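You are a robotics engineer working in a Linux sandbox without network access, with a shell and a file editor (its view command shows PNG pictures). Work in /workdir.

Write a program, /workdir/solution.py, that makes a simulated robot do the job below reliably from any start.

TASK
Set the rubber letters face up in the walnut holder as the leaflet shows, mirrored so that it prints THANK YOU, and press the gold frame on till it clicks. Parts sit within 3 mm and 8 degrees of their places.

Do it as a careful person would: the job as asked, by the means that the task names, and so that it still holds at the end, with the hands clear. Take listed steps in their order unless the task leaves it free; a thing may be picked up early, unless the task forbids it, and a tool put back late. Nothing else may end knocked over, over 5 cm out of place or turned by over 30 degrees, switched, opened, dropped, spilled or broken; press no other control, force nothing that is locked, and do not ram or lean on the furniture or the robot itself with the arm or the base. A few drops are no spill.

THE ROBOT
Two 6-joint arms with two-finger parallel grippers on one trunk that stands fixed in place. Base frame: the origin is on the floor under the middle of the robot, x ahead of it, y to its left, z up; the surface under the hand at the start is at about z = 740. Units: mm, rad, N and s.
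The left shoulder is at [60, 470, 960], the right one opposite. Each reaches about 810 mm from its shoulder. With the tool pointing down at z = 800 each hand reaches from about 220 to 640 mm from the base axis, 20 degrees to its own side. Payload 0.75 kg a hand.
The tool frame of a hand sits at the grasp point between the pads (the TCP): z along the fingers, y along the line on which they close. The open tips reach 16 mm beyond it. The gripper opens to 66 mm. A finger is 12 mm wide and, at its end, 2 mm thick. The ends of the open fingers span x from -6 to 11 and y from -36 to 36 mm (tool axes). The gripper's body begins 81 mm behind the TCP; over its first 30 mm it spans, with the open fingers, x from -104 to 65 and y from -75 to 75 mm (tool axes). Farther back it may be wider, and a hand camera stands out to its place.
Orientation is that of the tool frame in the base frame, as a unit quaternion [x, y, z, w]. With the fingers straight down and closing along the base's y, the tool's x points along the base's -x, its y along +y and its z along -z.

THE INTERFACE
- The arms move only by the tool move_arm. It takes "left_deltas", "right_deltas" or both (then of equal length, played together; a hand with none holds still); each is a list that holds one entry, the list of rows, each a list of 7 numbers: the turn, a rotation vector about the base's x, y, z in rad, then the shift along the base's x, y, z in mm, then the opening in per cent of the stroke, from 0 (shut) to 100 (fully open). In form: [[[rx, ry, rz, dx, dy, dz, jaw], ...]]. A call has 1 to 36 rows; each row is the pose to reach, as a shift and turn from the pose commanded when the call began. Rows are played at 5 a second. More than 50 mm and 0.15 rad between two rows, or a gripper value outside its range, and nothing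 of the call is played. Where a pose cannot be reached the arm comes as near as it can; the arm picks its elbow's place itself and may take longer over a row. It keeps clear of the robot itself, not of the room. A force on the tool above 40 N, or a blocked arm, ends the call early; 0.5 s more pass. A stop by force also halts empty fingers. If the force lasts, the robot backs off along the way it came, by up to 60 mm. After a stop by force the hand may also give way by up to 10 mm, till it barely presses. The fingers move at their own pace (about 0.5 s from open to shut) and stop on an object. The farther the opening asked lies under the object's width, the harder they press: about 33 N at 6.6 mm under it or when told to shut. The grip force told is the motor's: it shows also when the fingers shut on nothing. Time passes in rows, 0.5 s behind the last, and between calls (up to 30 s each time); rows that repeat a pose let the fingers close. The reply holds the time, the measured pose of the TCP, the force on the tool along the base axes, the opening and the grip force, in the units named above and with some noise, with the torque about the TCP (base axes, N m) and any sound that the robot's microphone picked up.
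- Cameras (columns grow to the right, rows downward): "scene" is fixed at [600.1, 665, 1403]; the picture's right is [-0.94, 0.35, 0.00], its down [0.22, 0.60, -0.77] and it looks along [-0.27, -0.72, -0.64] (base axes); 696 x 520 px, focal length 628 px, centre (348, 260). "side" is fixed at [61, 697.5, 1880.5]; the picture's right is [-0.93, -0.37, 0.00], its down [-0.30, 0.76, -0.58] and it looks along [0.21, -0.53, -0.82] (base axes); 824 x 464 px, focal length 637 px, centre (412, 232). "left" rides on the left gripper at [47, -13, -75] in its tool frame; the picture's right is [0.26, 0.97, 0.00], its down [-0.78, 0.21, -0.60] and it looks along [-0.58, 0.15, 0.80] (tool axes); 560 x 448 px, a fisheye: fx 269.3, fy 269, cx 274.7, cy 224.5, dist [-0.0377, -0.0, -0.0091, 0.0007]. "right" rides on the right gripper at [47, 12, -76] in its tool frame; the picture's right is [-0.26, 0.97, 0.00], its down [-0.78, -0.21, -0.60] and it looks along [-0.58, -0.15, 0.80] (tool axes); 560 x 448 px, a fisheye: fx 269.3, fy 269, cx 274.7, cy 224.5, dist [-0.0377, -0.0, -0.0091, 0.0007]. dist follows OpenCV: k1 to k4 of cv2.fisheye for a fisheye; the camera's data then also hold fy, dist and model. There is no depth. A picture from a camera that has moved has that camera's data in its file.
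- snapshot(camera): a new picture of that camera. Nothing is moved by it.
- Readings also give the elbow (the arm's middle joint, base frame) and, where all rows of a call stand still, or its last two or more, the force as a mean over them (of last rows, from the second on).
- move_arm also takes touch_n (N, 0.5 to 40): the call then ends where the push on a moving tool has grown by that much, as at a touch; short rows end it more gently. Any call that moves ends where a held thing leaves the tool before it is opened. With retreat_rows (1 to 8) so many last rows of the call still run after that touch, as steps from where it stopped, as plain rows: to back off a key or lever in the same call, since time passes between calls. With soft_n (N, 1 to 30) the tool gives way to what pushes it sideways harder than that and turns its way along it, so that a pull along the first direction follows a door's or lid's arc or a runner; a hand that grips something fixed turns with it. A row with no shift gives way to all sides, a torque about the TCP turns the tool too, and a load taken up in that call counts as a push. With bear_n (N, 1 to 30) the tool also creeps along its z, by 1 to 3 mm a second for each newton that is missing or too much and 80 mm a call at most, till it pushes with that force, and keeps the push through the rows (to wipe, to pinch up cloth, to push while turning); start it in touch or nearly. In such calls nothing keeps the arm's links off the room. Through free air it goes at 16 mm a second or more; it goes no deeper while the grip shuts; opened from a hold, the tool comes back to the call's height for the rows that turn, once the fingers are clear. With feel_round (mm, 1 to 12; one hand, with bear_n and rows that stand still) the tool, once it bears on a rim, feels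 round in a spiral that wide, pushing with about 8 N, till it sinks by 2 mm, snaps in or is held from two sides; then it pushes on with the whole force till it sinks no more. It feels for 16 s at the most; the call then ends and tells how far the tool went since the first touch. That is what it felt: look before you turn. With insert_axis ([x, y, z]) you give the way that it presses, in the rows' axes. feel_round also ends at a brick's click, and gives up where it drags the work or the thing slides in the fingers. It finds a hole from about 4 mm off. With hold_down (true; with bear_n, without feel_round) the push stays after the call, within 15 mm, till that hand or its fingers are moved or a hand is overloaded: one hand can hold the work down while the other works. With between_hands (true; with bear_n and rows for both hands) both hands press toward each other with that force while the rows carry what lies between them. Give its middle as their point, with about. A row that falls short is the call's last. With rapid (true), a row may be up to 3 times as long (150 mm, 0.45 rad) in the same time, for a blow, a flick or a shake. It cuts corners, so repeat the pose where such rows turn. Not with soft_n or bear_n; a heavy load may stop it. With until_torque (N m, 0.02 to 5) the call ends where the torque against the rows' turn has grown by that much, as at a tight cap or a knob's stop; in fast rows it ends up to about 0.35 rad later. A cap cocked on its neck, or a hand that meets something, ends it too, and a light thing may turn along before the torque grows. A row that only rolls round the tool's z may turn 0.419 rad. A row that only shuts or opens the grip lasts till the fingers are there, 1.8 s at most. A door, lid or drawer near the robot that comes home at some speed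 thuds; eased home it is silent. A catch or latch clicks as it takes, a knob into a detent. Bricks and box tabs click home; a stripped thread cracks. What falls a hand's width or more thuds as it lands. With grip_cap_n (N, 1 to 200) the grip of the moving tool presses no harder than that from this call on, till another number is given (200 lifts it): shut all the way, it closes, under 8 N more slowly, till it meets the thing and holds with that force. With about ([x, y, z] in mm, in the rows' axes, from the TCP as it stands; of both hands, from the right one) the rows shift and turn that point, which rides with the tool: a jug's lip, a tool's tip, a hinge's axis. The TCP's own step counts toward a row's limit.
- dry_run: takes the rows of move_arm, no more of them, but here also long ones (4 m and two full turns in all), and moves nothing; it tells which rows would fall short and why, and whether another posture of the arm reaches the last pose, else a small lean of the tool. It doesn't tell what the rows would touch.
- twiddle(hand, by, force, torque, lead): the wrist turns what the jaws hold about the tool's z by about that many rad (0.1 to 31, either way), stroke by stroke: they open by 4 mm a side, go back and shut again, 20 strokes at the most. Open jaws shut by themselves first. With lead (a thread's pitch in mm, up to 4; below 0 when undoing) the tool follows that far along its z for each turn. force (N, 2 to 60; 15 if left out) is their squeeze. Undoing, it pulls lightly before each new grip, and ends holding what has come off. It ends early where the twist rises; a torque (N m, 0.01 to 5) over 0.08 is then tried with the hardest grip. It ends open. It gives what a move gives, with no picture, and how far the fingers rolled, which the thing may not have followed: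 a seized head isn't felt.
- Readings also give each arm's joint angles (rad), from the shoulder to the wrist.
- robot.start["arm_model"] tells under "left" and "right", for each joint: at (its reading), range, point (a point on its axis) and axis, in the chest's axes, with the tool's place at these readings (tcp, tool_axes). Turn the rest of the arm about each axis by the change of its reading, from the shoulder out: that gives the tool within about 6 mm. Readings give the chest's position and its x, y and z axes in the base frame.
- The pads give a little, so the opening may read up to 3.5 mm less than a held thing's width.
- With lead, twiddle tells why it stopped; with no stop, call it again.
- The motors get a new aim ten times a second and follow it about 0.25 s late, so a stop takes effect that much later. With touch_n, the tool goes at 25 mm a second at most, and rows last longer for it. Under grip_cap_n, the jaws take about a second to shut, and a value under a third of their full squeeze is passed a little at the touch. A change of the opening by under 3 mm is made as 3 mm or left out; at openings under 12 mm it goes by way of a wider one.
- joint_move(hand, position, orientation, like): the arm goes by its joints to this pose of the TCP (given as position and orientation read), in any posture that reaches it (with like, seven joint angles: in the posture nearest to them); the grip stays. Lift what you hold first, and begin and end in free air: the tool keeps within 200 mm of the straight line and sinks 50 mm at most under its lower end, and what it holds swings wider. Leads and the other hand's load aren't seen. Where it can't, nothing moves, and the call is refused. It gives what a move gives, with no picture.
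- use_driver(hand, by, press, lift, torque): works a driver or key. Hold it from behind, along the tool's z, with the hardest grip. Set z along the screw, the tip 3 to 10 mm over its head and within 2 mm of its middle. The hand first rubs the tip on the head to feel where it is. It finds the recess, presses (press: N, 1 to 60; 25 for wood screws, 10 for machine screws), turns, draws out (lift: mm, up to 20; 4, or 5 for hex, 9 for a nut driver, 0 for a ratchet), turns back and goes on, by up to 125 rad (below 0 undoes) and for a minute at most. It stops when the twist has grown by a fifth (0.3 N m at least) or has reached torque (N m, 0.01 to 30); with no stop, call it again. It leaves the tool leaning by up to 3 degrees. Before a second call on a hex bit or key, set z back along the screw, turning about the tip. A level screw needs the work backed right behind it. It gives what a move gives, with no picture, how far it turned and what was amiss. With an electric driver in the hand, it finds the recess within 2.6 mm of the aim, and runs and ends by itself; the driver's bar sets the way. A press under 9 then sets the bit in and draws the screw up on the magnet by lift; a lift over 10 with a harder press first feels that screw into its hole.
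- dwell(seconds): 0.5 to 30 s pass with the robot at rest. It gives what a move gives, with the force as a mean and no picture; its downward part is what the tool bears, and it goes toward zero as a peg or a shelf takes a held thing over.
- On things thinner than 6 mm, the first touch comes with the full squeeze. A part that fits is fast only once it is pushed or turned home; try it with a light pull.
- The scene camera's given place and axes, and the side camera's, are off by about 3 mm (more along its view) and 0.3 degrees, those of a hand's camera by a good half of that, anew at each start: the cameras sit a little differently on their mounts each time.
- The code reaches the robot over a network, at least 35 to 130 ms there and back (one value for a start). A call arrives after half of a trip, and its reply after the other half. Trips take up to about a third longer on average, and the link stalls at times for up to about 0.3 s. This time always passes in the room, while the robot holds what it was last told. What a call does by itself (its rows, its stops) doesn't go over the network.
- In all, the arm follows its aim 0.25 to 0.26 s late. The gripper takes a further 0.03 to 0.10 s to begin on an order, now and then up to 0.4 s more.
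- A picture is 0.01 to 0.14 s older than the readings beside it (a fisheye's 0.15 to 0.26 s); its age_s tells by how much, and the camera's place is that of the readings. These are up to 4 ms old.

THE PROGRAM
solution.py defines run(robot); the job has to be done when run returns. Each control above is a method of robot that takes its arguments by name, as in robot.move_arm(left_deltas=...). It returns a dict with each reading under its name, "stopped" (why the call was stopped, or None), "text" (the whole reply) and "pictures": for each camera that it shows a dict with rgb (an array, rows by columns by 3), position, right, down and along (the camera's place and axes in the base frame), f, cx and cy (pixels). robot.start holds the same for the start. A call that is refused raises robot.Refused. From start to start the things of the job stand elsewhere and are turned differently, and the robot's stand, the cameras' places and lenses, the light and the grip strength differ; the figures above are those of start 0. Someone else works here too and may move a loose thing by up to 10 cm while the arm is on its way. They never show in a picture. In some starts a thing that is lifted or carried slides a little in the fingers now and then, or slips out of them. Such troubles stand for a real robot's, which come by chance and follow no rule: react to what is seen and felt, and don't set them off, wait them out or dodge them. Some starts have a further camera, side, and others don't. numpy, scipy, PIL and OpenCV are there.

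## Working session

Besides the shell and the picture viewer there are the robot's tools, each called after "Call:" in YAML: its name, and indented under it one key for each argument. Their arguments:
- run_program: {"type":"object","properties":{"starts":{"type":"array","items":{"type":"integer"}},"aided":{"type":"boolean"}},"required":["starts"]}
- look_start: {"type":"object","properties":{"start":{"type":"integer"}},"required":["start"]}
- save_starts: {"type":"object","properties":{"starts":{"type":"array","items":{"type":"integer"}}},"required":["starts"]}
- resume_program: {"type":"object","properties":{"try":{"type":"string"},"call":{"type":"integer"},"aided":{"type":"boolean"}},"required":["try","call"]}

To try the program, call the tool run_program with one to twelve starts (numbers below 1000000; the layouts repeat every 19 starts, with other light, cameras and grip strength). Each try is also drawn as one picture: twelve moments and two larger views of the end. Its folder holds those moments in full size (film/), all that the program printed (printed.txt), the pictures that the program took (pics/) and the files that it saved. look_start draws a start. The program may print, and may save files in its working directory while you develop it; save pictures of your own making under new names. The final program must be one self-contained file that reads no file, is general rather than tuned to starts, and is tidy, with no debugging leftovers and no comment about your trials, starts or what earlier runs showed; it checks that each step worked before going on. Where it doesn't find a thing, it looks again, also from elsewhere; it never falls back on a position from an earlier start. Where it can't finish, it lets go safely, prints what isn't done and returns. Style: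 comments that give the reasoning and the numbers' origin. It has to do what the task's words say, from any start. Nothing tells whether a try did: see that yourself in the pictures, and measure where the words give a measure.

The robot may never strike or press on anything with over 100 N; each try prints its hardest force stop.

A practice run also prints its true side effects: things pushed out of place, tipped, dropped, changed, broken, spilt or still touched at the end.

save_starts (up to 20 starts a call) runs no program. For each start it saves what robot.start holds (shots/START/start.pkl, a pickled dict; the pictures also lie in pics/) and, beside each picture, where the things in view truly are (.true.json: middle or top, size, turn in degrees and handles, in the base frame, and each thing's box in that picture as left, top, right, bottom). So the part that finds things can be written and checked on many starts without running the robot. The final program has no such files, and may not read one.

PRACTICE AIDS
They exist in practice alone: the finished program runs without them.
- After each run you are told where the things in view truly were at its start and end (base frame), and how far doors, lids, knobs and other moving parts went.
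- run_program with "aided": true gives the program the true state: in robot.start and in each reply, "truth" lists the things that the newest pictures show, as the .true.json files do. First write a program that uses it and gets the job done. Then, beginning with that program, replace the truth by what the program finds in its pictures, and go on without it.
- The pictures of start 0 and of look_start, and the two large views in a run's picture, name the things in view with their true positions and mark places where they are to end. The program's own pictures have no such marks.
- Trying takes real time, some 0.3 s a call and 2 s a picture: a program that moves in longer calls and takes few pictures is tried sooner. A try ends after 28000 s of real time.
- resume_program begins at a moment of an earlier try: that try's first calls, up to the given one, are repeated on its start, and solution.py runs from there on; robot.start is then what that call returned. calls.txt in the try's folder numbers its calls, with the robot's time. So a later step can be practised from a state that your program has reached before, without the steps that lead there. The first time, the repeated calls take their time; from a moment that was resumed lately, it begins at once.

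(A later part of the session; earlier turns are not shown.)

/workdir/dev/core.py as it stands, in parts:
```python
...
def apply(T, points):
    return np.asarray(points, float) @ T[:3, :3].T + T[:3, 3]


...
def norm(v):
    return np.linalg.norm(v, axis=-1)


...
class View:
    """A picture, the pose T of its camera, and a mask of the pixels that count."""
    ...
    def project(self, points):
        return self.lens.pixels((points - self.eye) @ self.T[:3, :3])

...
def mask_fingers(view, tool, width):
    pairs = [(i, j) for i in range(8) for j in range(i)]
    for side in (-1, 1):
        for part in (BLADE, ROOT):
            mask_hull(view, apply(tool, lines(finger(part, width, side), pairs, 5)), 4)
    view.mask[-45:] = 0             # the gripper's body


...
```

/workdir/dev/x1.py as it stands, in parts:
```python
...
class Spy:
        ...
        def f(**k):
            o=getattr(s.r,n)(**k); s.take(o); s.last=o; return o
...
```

Call:
run_program:
  starts: [12,6,2,15,4,9]
  aided: true

```text
start 12: the program ran to its end; ended at 316 s after 129 calls; force stops 0; side effects: none; picture: runs/006_start12/film.png
truly, at the start (base frame, mm): letter t block middle [535.0, 139.0, 764.0], turned 72.0 degrees; letter h block middle [404.0, -310.0, 764.0], turned 95.0 degrees; letter a block middle [400.0, -259.0, 764.0], turned 83.0 degrees; letter n block middle [330.0, -55.0, 764.0], turned -55.0 degrees; letter k block middle [306.0, -223.0, 764.0], turned -130.0 degrees; maple leaf block middle [308.0, 105.0, 764.0], turned 176.0 degrees; letter y block middle [424.0, 74.0, 764.0], turned -147.0 degrees; letter o block middle [453.0, -252.0, 764.0], turned -58.0 degrees; letter u block middle [308.0, 187.0, 764.0], turned 61.0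 degrees; gold retaining frame middle [505.0, -65.0, 757.0], turned -90.0 degrees; walnut stamp holder middle [420.0, -65.0, 765.0], turned -90.0 degrees; letter stamp board middle [420.0, -65.0, 749.0], turned -90.0 degrees; leaflet middle [660.0, -137.0, 873.0], turned -88.0 degrees; leaf-stamped t-shirt middle [448.0, -506.0, 770.0], its own corners (two of the hem, then the upper outer ends) [[467.0, -458.0, 742.0], [462.0, -523.0, 741.0], [465.0, -590.0, 741.0], [409.0, -444.0, 741.0]], the middle of its top edge [437.0, -559.0, 767.0], 21% lying open
truly, at the end (base frame, mm): letter t block middle [535.0, 139.0, 764.0], turned 72.0 degrees; letter h block middle [404.0, -310.0, 764.0], turned 95.0 degrees; letter a block middle [400.0, -259.0, 764.0], turned 83.0 degrees; letter n block middle [330.0, -55.0, 764.0], turned -55.0 degrees; letter k block middle [306.0, -223.0, 764.0], turned -130.0 degrees; maple leaf block middle [308.0, 105.0, 764.0], turned 176.0 degrees; letter y block middle [424.0, 74.0, 764.0], turned -147.0 degrees; letter o block middle [453.0, -252.0, 764.0], turned -58.0 degrees; letter u block middle [308.0, 187.0, 764.0], turned 61.0 degrees; gold retaining frame middle [505.0, -65.0, 757.0], turned -90.0 degrees; leaf-stamped t-shirt middle [448.0, -506.0, 770.0], its own corners (two of the hem, then the upper outer ends) [[467.0, -458.0, 742.0], [462.0, -523.0, 741.0], [465.0, -590.0, 741.0], [409.0, -444.0, 741.0]], the middle of its top edge [437.0, -559.0, 767.0], 21% lying open; walnut stamp holder middle [420.0, -65.0, 765.0], turned -90.0 degrees; letter stamp board middle [420.0, -65.0, 749.0], turned -90.0 degrees
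 1.21 -0.56 -0.1 ] [-0.1   0.07  0.04]
l letter t block 0.57 52 [-0.08 -0.19 -0.79] [ 0.2   0.08 -0.06]
l letter t block 0.81 42 [0.56 0.26 0.43] [ 0.04 -0.08  0.03]
l maple leaf block 0.55 244 [-1.01  0.22 -0.22] [ 0.06 -0.04  0.13]
l maple leaf block 0.72 57 [0.32 0.28 0.08] [ 0.07 -0.06  0.1 ]
l maple leaf block 0.59 174 [-0.49 -0.07 -0.14] [-0.11 -0.13  0.05]
l maple leaf block 0.64 109 [-0.28 -0.19  0.62] [ 0.01 -0.11 -0.07]
l letter y block 0.63 137 [-0.51 -0.03 -0.25] [ 0.06 -0.08 -0.05]
l letter y block 0.55 243 [-0.43  0.38  0.3 ] [ 0.09 -0.16  0.11]
l letter y block 0.69 121 [-0.02 -0.43 -0.28] [-0.03 -0.11  0.05]
l letter y block 0.61 207 [-0.03 -0.65 -0.06] [ 0.08 -0.15 -0.11]
l letter u block 0.49 173 [ 0.  0. -0.] [0. 0. 0.]
l letter u block 0.65 50 [ 0.34 -0.11 -0.08] [-0.01 -0.04  0.14]
l letter u block 0.48 159 [0. 0. 0.] [0. 0. 0.]
l letter u block 0.68 77 [ 0.37 -0.6   0.06] [-0.   -0.05 -0.04]
r survey 0.71 164 [-0.54 -0.15 -0.08] [-0.03  0.1   0.01]
r survey 0.78 286 [-0.94 -1.56 -0.84] [ 0.13  0.04 -0.02]
r survey 0.74 100 [-0.96 -0.92  0.38] [ 0.   -0.01  0.11]
r survey 0.65 271 [-0.38 -0.57 -1.9 ] [ 0.09  0.2  -0.29]
r survey 0.54 235 [ 0.69 -1.15  0.49] [0.23 0.05 0.06]
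r letter h block 0.75 53 [-0.13 -0.    0.28] [0.01 0.01 0.13]
r letter h block 0.73 69 [ 0.44  0.58 -0.61] [-0.13 -0.03 -0.01]
r letter h block 0.60 95 [-0.74 -0.99  0.14] [ 0.05 -0.14 -0.05]
r letter h block 0.75 64 [ 0.17 -0.11  0.07] [-0.03 -0.03  0.05]
r letter a block 0.66 71 [ 0.52 -0.25 -0.04] [ 0.06  0.09 -0.08]
r letter a block 0.74 72 [0.12 0.35 0.03] [0.18 0.01 0.01]
r letter a block 0.67 175 [-0.14 -0.36 -0.73] [-0.03  0.21  0.04]
r letter a block 0.74 66 [ 0.06 -0.43  0.32] [0.08 0.14 0.09]
r letter n block 0.63 236 [0.22 0.52 0.15] [-0.03  0.1  -0.01]
r letter n block 0.70 195 [0.33 0.47 0.16] [-0.08  0.13 -0.03]
r letter n block 0.63 95 [0.26 0.2  0.36] [-0.01  0.17  0.05]
r letter n block 0.74 217 [ 0.44  0.05 -0.16] [ 0.03 -0.    0.  ]
r letter k block 0.63 47 [-0.43  0.08 -0.31] [0.07 0.14 0.02]
r letter k block 0.67 62 [-0.01 -0.51 -0.17] [-0.01  0.03 -0.  ]
r letter k block 0.67 167 [-0.55 -0.35 -0.08] [ 0.05  0.05 -0.01]
r letter k block 0.76 255 [ 0.07 -0.31  0.23] [-0.01  0.07 -0.05]
r letter o block 0.61 252 [ 0.67  0.19 -0.19] [ 0.01 -0.01  0.11]
r letter o block 0.68 153 [ 1.07 -0.67 -0.07] [ 0.04  0.06 -0.03]
r letter o block 0.66 108 [ 0.66  0.3  -0.36] [-0.07  0.23 -0.02]
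r letter o block 0.60 139 [ 1.   -0.48 -0.44] [-0.04  0.12  0.06]

start 6: the program ran to its end; ended at 287 s after 124 calls; force stops 0; side effects: none; picture: runs/006_start6/film.png
truly, at the start (base frame, mm): letter t block middle [502.0, 301.0, 764.0], turned 166.0 degrees; letter h block middle [314.0, -188.0, 764.0], turned -113.0 degrees; letter a block middle [469.0, -134.0, 764.0], turned 158.0 degrees; letter n block middle [346.0, 8.0, 764.0], turned 74.0 degrees; letter k block middle [318.0, -281.0, 754.0], turned 180.0 degrees; maple leaf block middle [326.0, 298.0, 764.0], turned 61.0 degrees; letter y block middle [351.0, 81.0, 764.0], turned -18.0 degrees; letter o block middle [415.0, -232.0, 764.0], turned -136.0 degrees; letter u block middle [530.0, 257.0, 764.0], turned 7.0 degrees; gold retaining frame middle [505.0, 35.0, 757.0], turned -90.0 degrees; walnut stamp holder middle [420.0, 35.0, 765.0], turned -90.0 degrees; letter stamp board middle [420.0, 35.0, 749.0], turned -90.0 degrees; leaflet middle [685.0, -26.0, 873.0], turned -92.0 degrees; leaf-stamped t-shirt middle [448.0, -406.0, 770.0], its own corners (two of the hem, then the upper outer ends) [[467.0, -358.0, 742.0], [462.0, -423.0, 741.0], [465.0, -490.0, 741.0], [409.0, -344.0, 741.0]], the middle of its top edge [437.0, -459.0, 767.0], 21% lying open
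truly, at the end (base frame, mm): letter t block middle [502.0, 301.0, 764.0], turned 166.0 degrees; letter h block middle [314.0, -188.0, 764.0], turned -113.0 degrees; letter a block middle [469.0, -134.0, 764.0], turned 158.0 degrees; letter n block middle [346.0, 8.0, 764.0], turned 74.0 degrees; letter k block middle [318.0, -281.0, 754.0], turned 180.0 degrees; maple leaf block middle [326.0, 298.0, 764.0], turned 61.0 degrees; letter y block middle [351.0, 81.0, 764.0], turned -18.0 degrees; letter o block middle [415.0, -232.0, 764.0], turned -136.0 degrees; letter u block middle [530.0, 257.0, 764.0], turned 7.0 degrees; gold retaining frame middle [505.0, 35.0, 757.0], turned -90.0 degrees; leaf-stamped t-shirt middle [448.0, -406.0, 770.0], its own corners (two of the hem, then the upper outer ends) [[467.0, -358.0, 742.0], [462.0, -423.0, 741.0], [465.0, -490.0, 741.0], [409.0, -344.0, 741.0]], the middle of its top edge [437.0, -459.0, 767.0], 21% lying open; folded yellow t-shirt middle [410.0, -711.0, 750.0], turned -91.0 degrees; walnut stamp holder middle [420.0, 35.0, 765.0], turned -90.0 degrees
7 -0.23]
l survey 0.69 273 [ 0.26  0.56 -0.65] [0.03 0.18 0.4 ]
l survey 0.60 231 [ 1.57 -0.4  -0.24] [-0.02  0.1  -0.33]
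l letter t block 0.45 21 [0. 0. 0.] [0. 0. 0.]
l letter t block 0.54 41 [ 0.62 -0.58  0.26] [-0.   -0.07 -0.13]
l letter t block 0.49 152 [-0.  0.  0.] [0. 0. 0.]
l letter t block 0.70 46 [0.37 0.3  0.13] [-0.01 -0.04  0.07]
l letter n block 0.73 234 [-0.49 -0.92 -0.4 ] [0.06 0.12 0.09]
l letter n block 0.77 185 [-0.6  -0.82  0.77] [ 0.04  0.12 -0.06]
l letter n block 0.58 218 [ 0.44 -0.14 -1.01] [-0.14  0.12 -0.15]
l letter n block 0.74 192 [ 0.92 -0.96  0.13] [0.13 0.13 0.08]
l maple leaf block 0.80 37 [-0.61 -0.53  0.02] [-0.01  0.08  0.  ]
l maple leaf block 0.58 20 [-0.01 -0.56 -0.51] [0.02 0.03 0.05]
l maple leaf block 0.63 33 [-0.83  0.16 -0.21] [0.03 0.05 0.05]
l maple leaf block 0.65 74 [-0.04 -0.66  0.17] [-0.11 -0.1   0.01]
l letter y block 0.72 227 [ 0.31 -0.18  0.02] [ 0.22  0.18 -0.04]
l letter y block 0.76 216 [ 0.22 -0.52  0.51] [-0.16  0.24 -0.13]
l letter y block 0.64 187 [ 0.9  -0.35 -0.28] [-0.03  0.19  0.11]
l letter y block 0.75 271 [ 0.59 -0.45  0.22] [-0.03  0.22 -0.11]
l letter u block 0.65 59 [ 1.12 -0.01  0.01] [0.07 0.01 0.04]
l letter u block 0.57 42 [ 0.1  -0.57 -1.21] [ 0.13  0.23 -0.01]
l letter u block 0.70 40 [0.28 0.11 0.21] [ 0.06 -0.04 -0.03]
r survey 0.72 164 [ 0.44  0.38 -0.11] [0.02 0.05 0.03]
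r survey 0.84 287 [-0.12 -1.91 -0.11] [ 0.08 -0.09 -0.04]
r survey 0.74 96 [ 0.01 -0.88  0.85] [ 0.06 -0.08  0.07]
r survey 0.66 274 [ 1.1  -0.43 -1.53] [ 0.11  0.18 -0.03]
r survey 0.55 229 [ 1.35 -0.78  0.6 ] [ 0.09  0.11 -0.02]
r letter h block 0.75 26 [ 0.06 -0.17  0.16] [ 0.02 -0.05  0.02]
r letter h block 0.74 53 [ 0.36 -0.1  -0.05] [ 0.01 -0.03  0.11]
r letter h block 0.76 45 [ 0.03  0.05 -0.04] [-0.01 -0.   -0.02]
r letter h block 0.78 198 [ 0.07  0.2  -0.28] [-0.05 -0.01 -0.07]
r letter a block 0.61 134 [ 0.81 -0.65 -0.27] [ 0.05  0.14 -0.07]
r letter a block 0.68 131 [ 0.78 -0.82  0.45] [ 0.16 -0.02  0.06]
r letter a block 0.67 159 [ 1.42  0.11 -1.18] [0.06 0.23 0.  ]
r letter a block 0.62 80 [0.56 0.32 0.52] [-0.1  -0.05  0.09]
r letter k block 0.71 11 [ 0. -0.  0.] [0. 0. 0.]
r letter k block 0.50 19 [ 0.76 -0.62 -0.23] [-0.06 -0.05 -0.06]
r letter o block 0.64 186 [-0.01 -0.19  0.61] [-0.11 -0.07  0.03]
r letter o block 0.62 68 [ 0.41  0.66 -0.53] [-0.   -0.11 -0.04]
r letter o block 0.73 46 [ 0.26 -0.18  0.48] [ 0.01 -0.11 -0.05]
r letter o block 0.69 45 [-0.05  0.05  0.55] [ 0.08 -0.04  0.06]

start 2: the program ran to its end; ended at 290 s after 123 calls; force stops 0; side effects: none; picture: runs/006_start2/film.png
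truly, at the start (base frame, mm): letter t block middle [287.0, 121.0, 759.0], turned 120.0 degrees; letter h block middle [467.0, -343.0, 764.0], turned -114.0 degrees; letter a block middle [427.0, -363.0, 764.0], turned 26.0 degrees; letter n block middle [478.0, 25.0, 764.0], turned 91.0 degrees; letter k block middle [452.0, -285.0, 764.0], turned -154.0 degrees; maple leaf block middle [328.0, -206.0, 764.0], turned 50.0 degrees; letter y block middle [401.0, 64.0, 764.0], turned 75.0 degrees; letter o block middle [278.0, -277.0, 749.0], turned 110.0 degrees; letter u block middle [357.0, 112.0, 764.0], turned 70.0 degrees; gold retaining frame middle [505.0, -115.0, 757.0], turned -90.0 degrees; walnut stamp holder middle [420.0, -115.0, 765.0], turned -90.0 degrees; letter stamp board middle [420.0, -115.0, 749.0], turned -90.0 degrees; leaflet middle [669.0, -90.0, 873.0], turned -93.0 degrees
truly, at the end (base frame, mm): letter t block middle [287.0, 121.0, 759.0], turned 120.0 degrees; letter h block middle [467.0, -343.0, 764.0], turned -114.0 degrees; letter a block middle [427.0, -363.0, 764.0], turned 26.0 degrees; letter n block middle [478.0, 25.0, 764.0], turned 91.0 degrees; letter k block middle [452.0, -285.0, 764.0], turned -154.0 degrees; maple leaf block middle [328.0, -206.0, 764.0], turned 50.0 degrees; letter y block middle [351.0, 64.0, 764.0], turned 73.0 degrees; letter o block middle [278.0, -277.0, 749.0], turned 110.0 degrees; letter u block middle [357.0, 112.0, 764.0], turned 70.0 degrees; gold retaining frame middle [505.0, -115.0, 757.0], turned -90.0 degrees; leaf-stamped t-shirt middle [448.0, -556.0, 770.0], its own corners (two of the hem, then the upper outer ends) [[467.0, -508.0, 742.0], [462.0, -573.0, 741.0], [465.0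, -640.0, 741.0], [409.0, -494.0, 741.0]], the middle of its top edge [437.0, -609.0, 767.0], 21% lying open; walnut stamp holder middle [420.0, -115.0, 765.0], turned -90.0 degrees; letter stamp board middle [420.0, -115.0, 749.0], turned -90.0 degrees
8 101 [ 0.8  -0.53  0.72] [-0.04  0.02 -0.05]
l survey 0.69 275 [ 1.03  0.19 -0.8 ] [-0.03  0.12  0.08]
l survey 0.65 231 [1.24 0.45 0.43] [-0.01  0.11 -0.02]
l letter t block 0.63 118 [ 0.9  -0.08 -0.99] [0.17 0.1  0.01]
l letter t block 0.69 42 [-0.19 -0.21 -0.05] [ 0.02 -0.03 -0.08]
l letter t block 0.67 38 [-0.3   0.1   0.15] [0.06 0.02 0.09]
l letter t block 0.64 91 [0.05 0.24 0.12] [ 0.04 -0.13  0.09]
l letter y block 0.70 193 [0.05 0.35 0.04] [ 0.04  0.05 -0.06]
l letter y block 0.64 91 [0.74 0.25 0.55] [-0.1   0.    0.02]
l letter y block 0.64 109 [-0.25  0.71 -0.87] [ 0.18 -0.06 -0.13]
l letter y block 0.63 94 [-0.32  0.37  0.21] [ 0.02 -0.03  0.04]
l letter u block 0.68 57 [0.19 0.07 0.17] [0.06 0.06 0.14]
l letter u block 0.85 40 [0.49 0.08 0.68] [-0.02 -0.17 -0.  ]
l letter u block 0.54 177 [ 1.24  0.87 -0.66] [ 0.05 -0.16  0.05]
l letter u block 0.78 56 [ 0.71  0.55 -0.16] [ 0.13 -0.07  0.04]
r survey 0.71 159 [ 0.72 -1.39 -0.16] [-0.08  0.14 -0.17]
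r survey 0.81 286 [-1.28 -1.95 -0.74] [ 0.06  0.1  -0.2 ]
r survey 0.77 97 [-0.49 -0.69  0.6 ] [ 0.01 -0.12  0.03]
r survey 0.68 272 [ 1.02 -0.54 -1.5 ] [ 0.04  0.13 -0.14]
r survey 0.56 229 [ 1.55 -1.26  0.59] [ 0.15 -0.18  0.06]
r letter h block 0.58 206 [ 0.93 -0.1  -0.13] [ 0.05 -0.1  -0.03]
r letter h block 0.73 75 [ 0.39 -0.58  0.89] [ 0.   -0.07  0.04]
r letter h block 0.79 44 [ 0.85 -0.3  -0.14] [-0.04 -0.09 -0.02]
r letter h block 0.63 109 [0.72 0.34 0.31] [ 0.16  0.07 -0.06]
r letter a block 0.72 61 [ 0.15  0.69 -0.13] [ 0.04  0.06 -0.06]
r letter a block 0.82 58 [-0.44 -0.13  0.58] [-0.05  0.09  0.02]
r letter a block 0.58 186 [ 0.84 -0.52 -0.02] [0.05 0.02 0.03]
r letter a block 0.57 232 [-0.56  1.02 -0.42] [-0.14 -0.08 -0.01]
r letter k block 0.68 137 [ 0.04 -0.52 -0.9 ] [0.12 0.01 0.11]
r letter k block 0.58 167 [-0.9  -0.06 -0.38] [-0.23 -0.18 -0.03]
r letter k block 0.66 65 [-1.41  0.05  0.36] [-0.21 -0.25  0.11]
r letter k block 0.61 169 [ 0.47 -0.59 -0.22] [ 0.04  0.1  -0.2 ]
r maple leaf block 0.68 204 [-0.15 -0.39 -1.09] [-0.21  0.03  0.09]
r maple leaf block 0.77 273 [-0.93  0.09 -0.24] [-0.28  0.09 -0.14]
r maple leaf block 0.65 103 [0.1  0.09 0.47] [ 0.09  0.15 -0.22]
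r maple leaf block 0.79 159 [-0.95  0.08 -0.55] [-0.18 -0.03  0.1 ]
r letter o block 0.46 63 [ 0. -0.  0.] [0. 0. 0.]
r letter o block 0.56 48 [-1.67 -0.38 -0.04] [-0.15 -0.02 -0.07]
r letter o block 0.61 41 [-2.43 -0.53  0.55] [-0.19 -0.04 -0.  ]
r letter o block 0.60 19 [ 1.09 -0.44 -0.54] [-0.03 -0.05 -0.02]

start 15: the program ran to its end; ended at 347 s after 140 calls; force stops 0; side effects: none; picture: runs/006_start15/film.png
truly, at the start (base frame, mm): letter t block middle [392.0, 234.0, 764.0], turned 169.0 degrees; letter h block middle [360.0, -94.0, 764.0], turned -74.0 degrees; letter a block middle [509.0, -228.0, 764.0], turned 96.0 degrees; letter n block middle [312.0, 132.0, 764.0], turned -161.0 degrees; letter k block middle [518.0, -110.0, 764.0], turned 82.0 degrees; maple leaf block middle [316.0, -34.0, 764.0], turned -164.0 degrees; letter y block middle [363.0, 182.0, 764.0], turned -44.0 degrees; letter o block middle [401.0, -133.0, 764.0], turned -128.0 degrees; letter u block middle [313.0, 172.0, 764.0], turned -76.0 degrees; gold retaining frame middle [505.0, 35.0, 757.0], turned -90.0 degrees; walnut stamp holder middle [420.0, 35.0, 765.0], turned -90.0 degrees; letter stamp board middle [420.0, 35.0, 749.0], turned -90.0 degrees; leaflet middle [701.0, -49.0, 873.0], turned -93.0 degrees; leaf-stamped t-shirt middle [448.0, -406.0, 770.0], its own corners (two of the hem, then the upper outer ends) [[467.0, -358.0, 742.0], [462.0, -423.0, 741.0], [465.0, -490.0, 741.0], [409.0, -344.0, 741.0]], the middle of its top edge [437.0, -459.0, 767.0], 21% lying open
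truly, at the end (base frame, mm): letter t block middle [392.0, 234.0, 764.0], turned 170.0 degrees; letter h block middle [360.0, -94.0, 764.0], turned -74.0 degrees; letter a block middle [509.0, -228.0, 764.0], turned 96.0 degrees; letter n block middle [312.0, 132.0, 764.0], turned -161.0 degrees; letter k block middle [518.0, -110.0, 764.0], turned 82.0 degrees; maple leaf block middle [316.0, -34.0, 764.0], turned -163.0 degrees; letter y block middle [369.0, 96.0, 764.0], turned -50.0 degrees; letter o block middle [401.0, -133.0, 764.0], turned -128.0 degrees; letter u block middle [313.0, 172.0, 764.0], turned -76.0 degrees; gold retaining frame middle [505.0, 35.0, 757.0], turned -90.0 degrees; leaf-stamped t-shirt middle [448.0, -406.0, 770.0], its own corners (two of the hem, then the upper outer ends) [[467.0, -358.0, 742.0], [462.0, -423.0, 741.0], [465.0, -490.0, 741.0], [409.0, -344.0, 741.0]], the middle of its top edge [437.0, -459.0, 767.0], 21% lying open; folded yellow t-shirt middle [410.0, -711.0, 750.0], turned -91.0 degrees; walnut stamp holder middle [420.0, 35.0, 765.0], turned -90.0 degrees
.08]
l letter t block 0.84 41 [-0.25 -0.39  0.04] [-0.07  0.01  0.04]
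l letter t block 0.62 78 [ 0.52  0.2  -0.14] [0.06 0.12 0.11]
l letter n block 0.70 159 [ 0.09 -1.16 -0.69] [ 0.02  0.03 -0.06]
l letter n block 0.74 171 [ 0.35 -0.22  0.55] [ 0.01 -0.01  0.  ]
l letter n block 0.66 83 [-0.21 -0.62 -0.13] [-0.02  0.   -0.05]
l letter n block 0.81 268 [-0.34 -0.31 -0.16] [-0.03  0.03  0.02]
l letter y block 0.60 80 [-0.18  0.06  0.35] [-0.14 -0.07  0.06]
l letter y block 0.70 82 [-0.37  0.36 -0.03] [-0.11 -0.14 -0.07]
l letter y block 0.69 118 [ 0.46 -0.17 -0.37] [ 0.09 -0.    0.01]
l letter y block 0.75 190 [-0.46  0.22  0.42] [ 0.04 -0.09  0.13]
l letter u block 0.70 177 [ 0.1   0.28 -0.67] [-0.05 -0.12 -0.15]
l letter u block 0.79 114 [-0.07 -0.13  0.56] [ 0.01 -0.06  0.07]
l letter u block 0.70 63 [0.08 0.12 0.33] [-0.03 -0.05  0.12]
l letter u block 0.71 185 [-0.03  0.05 -0.52] [ 0.07 -0.05 -0.09]
r survey 0.71 160 [ 0.45 -0.19  0.01] [-0.11  0.04 -0.08]
r survey 0.80 286 [ 0.48 -1.04 -0.09] [ 0.13  0.26 -0.03]
r survey 0.76 98 [ 1.19 -0.41  1.02] [ 0.07 -0.04 -0.  ]
r survey 0.65 270 [ 1.01 -0.29 -1.35] [ 0.13 -0.03 -0.04]
r survey 0.54 230 [ 1.26 -0.02  0.38] [ 0.03 -0.02  0.06]
r letter h block 0.70 122 [ 0.05 -1.08  0.02] [-0.08  0.02 -0.09]
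r letter h block 0.71 120 [ 0.85 -0.41  0.69] [ 0.09 -0.27 -0.01]
r letter h block 0.70 86 [ 0.97 -0.44  0.2 ] [ 0.04 -0.05 -0.01]
r letter h block 0.68 142 [ 0.11 -0.39 -0.8 ] [-0.08  0.21 -0.13]
r letter a block 0.73 37 [0.98 0.23 0.35] [ 0.   -0.09  0.01]
r letter a block 0.59 42 [ 1.74  0.53 -0.1 ] [-0.3  -0.03  0.06]
r letter a block 0.57 30 [ 1.14 -0.05  0.7 ] [ 0.1  -0.13 -0.15]
r letter a block 0.83 59 [ 0.87 -0.39  0.39] [ 0.04 -0.02 -0.02]
r letter k block 0.68 46 [-0.05 -0.2   0.23] [-0.11  0.07  0.2 ]
r letter k block 0.74 149 [ 0.61 -0.59 -0.58] [-0.01 -0.   -0.22]
r letter k block 0.46 72 [0. 0. 0.] [0. 0. 0.]
r letter k block 0.73 156 [ 0.16 -0.19 -0.45] [ 0.13  0.1  -0.03]
r maple leaf block 0.78 111 [-0.66 -0.03 -0.3 ] [0.01 0.08 0.02]
r maple leaf block 0.52 65 [ 0.04 -1.12 -0.16] [-0.14  0.13 -0.  ]
r maple leaf block 0.60 179 [ 0.57 -0.29  0.32] [-0.34 -0.05  0.03]
r maple leaf block 0.81 252 [-0.19  0.14 -0.33] [-0.18  0.17  0.  ]
r letter o block 0.72 198 [-0.12  0.04  0.37] [-0.16 -0.13 -0.14]
r letter o block 0.57 98 [ 0.11 -0.1   0.6 ] [ 0.   -0.09 -0.05]
r letter o block 0.63 217 [-0.02 -0.42  0.2 ] [-0.01 -0.29  0.01]
r letter o block 0.66 74 [-0.08  0.13 -0.49] [ 0.21 -0.02 -0.  ]

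start 4: the program ran to its end; ended at 341 s after 141 calls; force stops 0; side effects: none; picture: runs/006_start4/film.png
truly, at the start (base frame, mm): letter t block middle [307.0, 117.0, 764.0], turned 6.0 degrees; letter h block middle [302.0, -304.0, 764.0], turned -46.0 degrees; letter a block middle [427.0, -232.0, 764.0], turned -34.0 degrees; letter n block middle [309.0, 232.0, 749.0], turned -50.0 degrees; letter k block middle [398.0, -319.0, 764.0], turned 110.0 degrees; maple leaf block middle [490.0, 94.0, 764.0], turned -30.0 degrees; letter y block middle [400.0, 98.0, 764.0], turned -103.0 degrees; letter o block middle [327.0, -199.0, 764.0], turned -54.0 degrees; letter u block middle [401.0, 202.0, 764.0], turned 152.0 degrees; gold retaining frame middle [505.0, -65.0, 757.0], turned -90.0 degrees; walnut stamp holder middle [420.0, -65.0, 765.0], turned -90.0 degrees; letter stamp board middle [420.0, -65.0, 749.0], turned -90.0 degrees; leaflet middle [662.0, -134.0, 873.0], turned -92.0 degrees; leaf-stamped t-shirt middle [448.0, -506.0, 770.0], its own corners (two of the hem, then the upper outer ends) [[467.0, -458.0, 742.0], [462.0, -523.0, 741.0], [465.0, -590.0, 741.0], [409.0, -444.0, 741.0]], the middle of its top edge [437.0, -559.0, 767.0], 21% lying open
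truly, at the end (base frame, mm): letter t block middle [307.0, 117.0, 764.0], turned 6.0 degrees; letter h block middle [302.0, -304.0, 764.0], turned -46.0 degrees; letter a block middle [427.0, -232.0, 764.0], turned -34.0 degrees; letter n block middle [309.0, 232.0, 749.0], turned -50.0 degrees; letter k block middle [398.0, -319.0, 764.0], turned 110.0 degrees; maple leaf block middle [490.0, 94.0, 764.0], turned -30.0 degrees; letter y block middle [400.0, 98.0, 764.0], turned -103.0 degrees; letter o block middle [327.0, -199.0, 764.0], turned -54.0 degrees; letter u block middle [401.0, 202.0, 764.0], turned 152.0 degrees; gold retaining frame middle [505.0, -65.0, 757.0], turned -90.0 degrees; leaf-stamped t-shirt middle [448.0, -506.0, 770.0], its own corners (two of the hem, then the upper outer ends) [[467.0, -458.0, 742.0], [462.0, -523.0, 741.0], [465.0, -590.0, 741.0], [409.0, -444.0, 741.0]], the middle of its top edge [437.0, -559.0, 767.0], 21% lying open; walnut stamp holder middle [420.0, -65.0, 765.0], turned -90.0 degrees; letter stamp board middle [420.0, -65.0, 749.0], turned -90.0 degrees
-0.   -0.04]
l letter t block 0.66 50 [ 0.19 -0.21 -0.12] [-0.01 -0.01  0.05]
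l letter t block 0.73 139 [-0.7  -0.13 -0.04] [-0.08  0.01  0.07]
l letter n block 0.62 24 [-0.45 -0.61  0.02] [-0.02  0.01 -0.06]
l letter n block 0.49 19 [0. 0. 0.] [0. 0. 0.]
l letter n block 0.54 133 [-1.41  1.61 -0.36] [-0.12  0.06  0.04]
l letter n block 0.59 16 [ 1.16  1.05 -0.18] [ 0.11 -0.07 -0.  ]
l maple leaf block 0.74 177 [ 0.75  0.27 -1.27] [-0.    0.    0.06]
l maple leaf block 0.71 198 [-0.13  0.45  0.08] [-0.16  0.01 -0.11]
l maple leaf block 0.59 60 [-0.23 -0.09 -0.1 ] [-0.19 -0.13 -0.2 ]
l maple leaf block 0.77 126 [ 0.37 -0.33  0.03] [-0.1   0.03 -0.01]
l letter y block 0.64 152 [-0.17  0.62  0.23] [-0.14  0.09  0.1 ]
l letter y block 0.73 91 [-0.28 -0.4   0.43] [-0.03 -0.06 -0.  ]
l letter y block 0.57 87 [0.06 0.4  0.1 ] [-0.32 -0.04 -0.06]
l letter y block 0.71 156 [-0.13  0.01 -0.56] [ 0.1  -0.12 -0.03]
l letter u block 0.74 40 [ 0.01 -0.27 -0.1 ] [ 0.02  0.03 -0.11]
l letter u block 0.61 64 [-0.07 -0.5   0.13] [-0.   -0.03  0.07]
l letter u block 0.67 29 [-0.52  0.05  0.07] [ 0.01  0.06 -0.06]
l letter u block 0.64 44 [ 0.06  0.44 -0.16] [ 0.07 -0.03 -0.  ]
r survey 0.72 163 [-0.08 -0.44 -0.02] [-0.06  0.1  -0.15]
r survey 0.83 288 [-1.05 -0.95 -0.27] [ 0.08  0.07 -0.04]
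r survey 0.76 97 [-0.22 -0.71  0.43] [ 0.02 -0.06 -0.02]
r survey 0.68 272 [ 0.71 -0.15 -1.61] [ 0.12  0.27 -0.01]
r survey 0.52 234 [ 0.53 -0.35  0.32] [0.08 0.01 0.16]
r letter h block 0.68 29 [ 0.21 -0.48  0.27] [-0.01 -0.06 -0.06]
r letter h block 0.70 51 [-0.13 -0.02 -0.24] [-0.03  0.04  0.03]
r letter h block 0.50 163 [-0.9  -0.92  1.09] [ 0.07 -0.21 -0.13]
r letter h block 0.68 44 [-0.05  0.22 -0.03] [0.02 0.   0.06]
r letter a block 0.61 76 [ 0.45 -0.16 -0.2 ] [-0.07  0.13 -0.08]
r letter a block 0.64 195 [0.42 0.14 0.14] [-0.01 -0.07 -0.15]
r letter a block 0.63 227 [ 0.59 -0.19  0.25] [-0.04  0.08  0.17]
r letter a block 0.73 115 [ 0.2  -0.1   0.08] [ 0.25 -0.03  0.06]
r letter k block 0.69 37 [ 0.47  0.04 -0.32] [ 0.01 -0.02  0.05]
r letter k block 0.69 83 [ 0.04  0.52 -1.02] [-0.2   0.05 -0.21]
r letter k block 0.63 48 [ 0.11 -0.44  0.51] [0.08 0.03 0.04]
r letter k block 0.66 95 [-0.02  0.66 -0.51] [-0.05  0.06  0.05]
r letter o block 0.76 59 [ 0.2  -0.39  0.01] [ 0.02  0.08 -0.01]
r letter o block 0.80 210 [-0.08 -0.31  0.54] [-0.03 -0.03 -0.  ]
r letter o block 0.59 98 [-0.05 -0.29 -0.26] [-0.07 -0.01  0.02]
r letter o block 0.78 211 [-0.31 -0.2  -0.04] [-0.15  0.02  0.11]

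start 9: the program ran to its end; ended at 318 s after 132 calls; force stops 0; side effects: none; picture: runs/006_start9/film.png
truly, at the start (base frame, mm): letter t block middle [460.0, 126.0, 764.0], turned 38.0 degrees; letter h block middle [428.0, -274.0, 764.0], turned -78.0 degrees; letter a block middle [306.0, -271.0, 764.0], turned -105.0 degrees; letter n block middle [385.0, 233.0, 752.0], turned -13.0 degrees; letter k block middle [327.0, -202.0, 764.0], turned 149.0 degrees; maple leaf block middle [348.0, -123.0, 764.0], turned 23.0 degrees; letter y block middle [337.0, -33.0, 764.0], turned 65.0 degrees; letter o block middle [526.0, -269.0, 764.0], turned -84.0 degrees; letter u block middle [321.0, 113.0, 764.0], turned -126.0 degrees; gold retaining frame middle [505.0, -65.0, 757.0], turned -90.0 degrees; walnut stamp holder middle [420.0, -65.0, 765.0], turned -90.0 degrees; letter stamp board middle [420.0, -65.0, 749.0], turned -90.0 degrees; leaflet middle [686.0, -141.0, 873.0], turned -84.0 degrees
truly, at the end (base frame, mm): letter t block middle [460.0, 126.0, 764.0], turned 38.0 degrees; letter h block middle [428.0, -274.0, 764.0], turned -78.0 degrees; letter a block middle [306.0, -271.0, 764.0], turned -105.0 degrees; letter n block middle [385.0, 233.0, 752.0], turned -13.0 degrees; letter k block middle [327.0, -202.0, 764.0], turned 149.0 degrees; maple leaf block middle [348.0, -123.0, 764.0], turned 23.0 degrees; letter y block middle [337.0, -33.0, 764.0], turned 65.0 degrees; letter o block middle [526.0, -269.0, 764.0], turned -84.0 degrees; letter u block middle [321.0, 113.0, 764.0], turned -126.0 degrees; gold retaining frame middle [505.0, -65.0, 757.0], turned -90.0 degrees; leaf-stamped t-shirt middle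 [448.0, -506.0, 770.0], its own corners (two of the hem, then the upper outer ends) [[467.0, -458.0, 742.0], [462.0, -523.0, 741.0], [465.0, -590.0, 741.0], [409.0, -444.0, 741.0]], the middle of its top edge [437.0, -559.0, 767.0], 21% lying open; walnut stamp holder middle [420.0, -65.0, 765.0], turned -90.0 degrees; letter stamp board middle [420.0, -65.0, 749.0], turned -90.0 degrees
 ] [-0.09 -0.18 -0.09]
l letter t block 0.64 210 [ 0.11  0.6  -0.28] [ 0.2  -0.07  0.15]
l letter t block 0.73 130 [ 0.65 -0.82 -0.58] [-0.1   0.07  0.04]
l letter t block 0.70 120 [ 0.38 -0.06  0.17] [-0.11 -0.04 -0.09]
l letter n block 0.61 102 [-0.14  1.78  0.18] [-0.05 -0.12  0.12]
l letter n block 0.60 8 [0. 0. 0.] [0. 0. 0.]
l letter n block 0.78 32 [-0.38  0.85  0.45] [ 0.01  0.07 -0.07]
l letter n block 0.77 50 [0.01 0.29 0.07] [-0.06 -0.01  0.01]
l letter u block 0.80 55 [ 0.31  0.32 -0.34] [0.01 0.09 0.02]
l letter u block 0.75 206 [-0.13 -0.2   0.64] [ 0.22 -0.17 -0.03]
l letter u block 0.65 62 [-0.69 -0.17 -0.58] [-0.01  0.02 -0.09]
l letter u block 0.80 255 [-0.05 -0.03 -0.13] [ 0.   -0.11  0.05]
r survey 0.70 161 [-1.19 -0.12 -1.07] [-0.09 -0.09 -0.01]
r survey 0.80 286 [-0.12 -0.9  -0.46] [ 0.09  0.19 -0.05]
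r survey 0.77 101 [ 0.21 -0.13  0.27] [ 0.07 -0.01 -0.03]
r survey 0.63 274 [ 0.43 -0.83 -1.06] [ 0.06  0.14 -0.09]
r survey 0.57 231 [ 1.32 -0.18 -0.13] [0.03 0.32 0.03]
r letter h block 0.57 248 [ 0.67  0.28 -0.43] [0.01 0.16 0.19]
r letter h block 0.73 61 [0.3  0.45 1.06] [ 0.16 -0.03  0.05]
r letter h block 0.64 177 [ 0.44 -0.76 -0.87] [ 0.05  0.29 -0.03]
r letter h block 0.69 58 [-0.11 -0.18  0.59] [ 0.08 -0.    0.04]
r letter a block 0.64 181 [-0.49  0.61 -0.68] [-0.14 -0.05 -0.04]
r letter a block 0.72 74 [ 0.41  0.1  -0.3 ] [0.04 0.09 0.04]
r letter a block 0.63 163 [ 0.18 -0.3  -0.18] [ 0.04  0.03 -0.2 ]
r letter a block 0.73 99 [-0.51 -0.33 -0.05] [ 0.  -0.1  0.1]
r letter k block 0.57 47 [-0.8   1.39  0.94] [-0.09 -0.1   0.1 ]
r letter k block 0.63 86 [ 0.39 -0.01 -0.56] [ 0.08  0.   -0.04]
r letter k block 0.55 156 [-1.15 -0.19 -0.44] [ 0.23 -0.06 -0.04]
r letter k block 0.78 157 [ 0.46 -0.91 -0.28] [0.06 0.17 0.05]
r maple leaf block 0.71 173 [ 0.19 -0.07  0.38] [0.02 0.06 0.09]
r maple leaf block 0.65 174 [ 0.41  0.4  -0.15] [-0.03  0.1  -0.06]
r maple leaf block 0.58 171 [ 0.49 -0.01 -0.31] [ 0.07  0.03 -0.14]
r maple leaf block 0.78 191 [-0.23 -0.17  0.35] [-0.02  0.08  0.08]
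r letter y block 0.61 114 [ 0.1  -0.26  0.26] [ 0.04  0.02 -0.01]
r letter y block 0.75 196 [ 0.1  -0.07 -0.12] [0.12 0.14 0.06]
r letter y block 0.71 163 [ 0.15 -0.26 -0.2 ] [0.22 0.06 0.01]
r letter y block 0.77 193 [ 0.02 -0.01  0.74] [ 0.06 -0.03  0.01]
r letter o block 0.58 63 [ 0.83 -0.35 -1.43] [ 0.03  0.13 -0.01]
r letter o block 0.71 151 [-0.39 -0.14 -0.54] [-0.04  0.07 -0.04]
r letter o block 0.71 45 [ 0.18 -0.5   0.35] [-0.13  0.02  0.18]
```

```bash
cd /workdir/dev
cat > data.py <<'E'
from core import *
import pickle,glob
np.set_printoptions(precision=2, suppress=True, linewidth=170)
def load(run,st):
    log=pickle.load(open(f'/workdir/runs/{run}_start{st}/log.pkl','rb'))
    base=log[0][2]; L=[]
    for e in log:
        if e[0]=='look':
            v=View(e[3],e[4]); mask_fingers(v,e[5],e[6]); v.hand=e[1]; v.tag=e[2]; v.tool=e[5]; v.share=e[7]; v.truth=e[8]; v.st=st; v.base=base; L.append(v)
    return log,L
def crop(v,c,mm=26,size=200):
    u=v.project(np.array([c],float))[0]; k=size/2/(mm*v.lens.f[0]/norm(c-v.eye))
    M=np.array([[k,0,size/2-k*u[0]],[0,k,size/2-k*u[1]]])
    return cv2.warpAffine(v.rgb[:,:,::-1].astype(np.uint8),M,(size,size),flags=cv2.INTER_CUBIC),M
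def sheet(ims,n,name='/tmp/t.png'):
    ims=list(ims)+[ims[0]*0]*(-len(ims)%n)
    cv2.imwrite(name,np.vstack([np.hstack(ims[k:k+n]) for k in range(0,len(ims),n)]))
E
python3 - <<'E'
from data import *
ims=[]
for st in (12,6,2,9,4):
    log,L=load('006',st)
    for v in L:
        if 'block' in v.tag and (st==12 and len(ims)<20 or v.truth[v.tag]['tilt']>0):
            ims.append(crop(v,apply(v.base,v.truth[v.tag]['centre']))[0])
sheet(ims,8)
E
```

```text
(no output)
```

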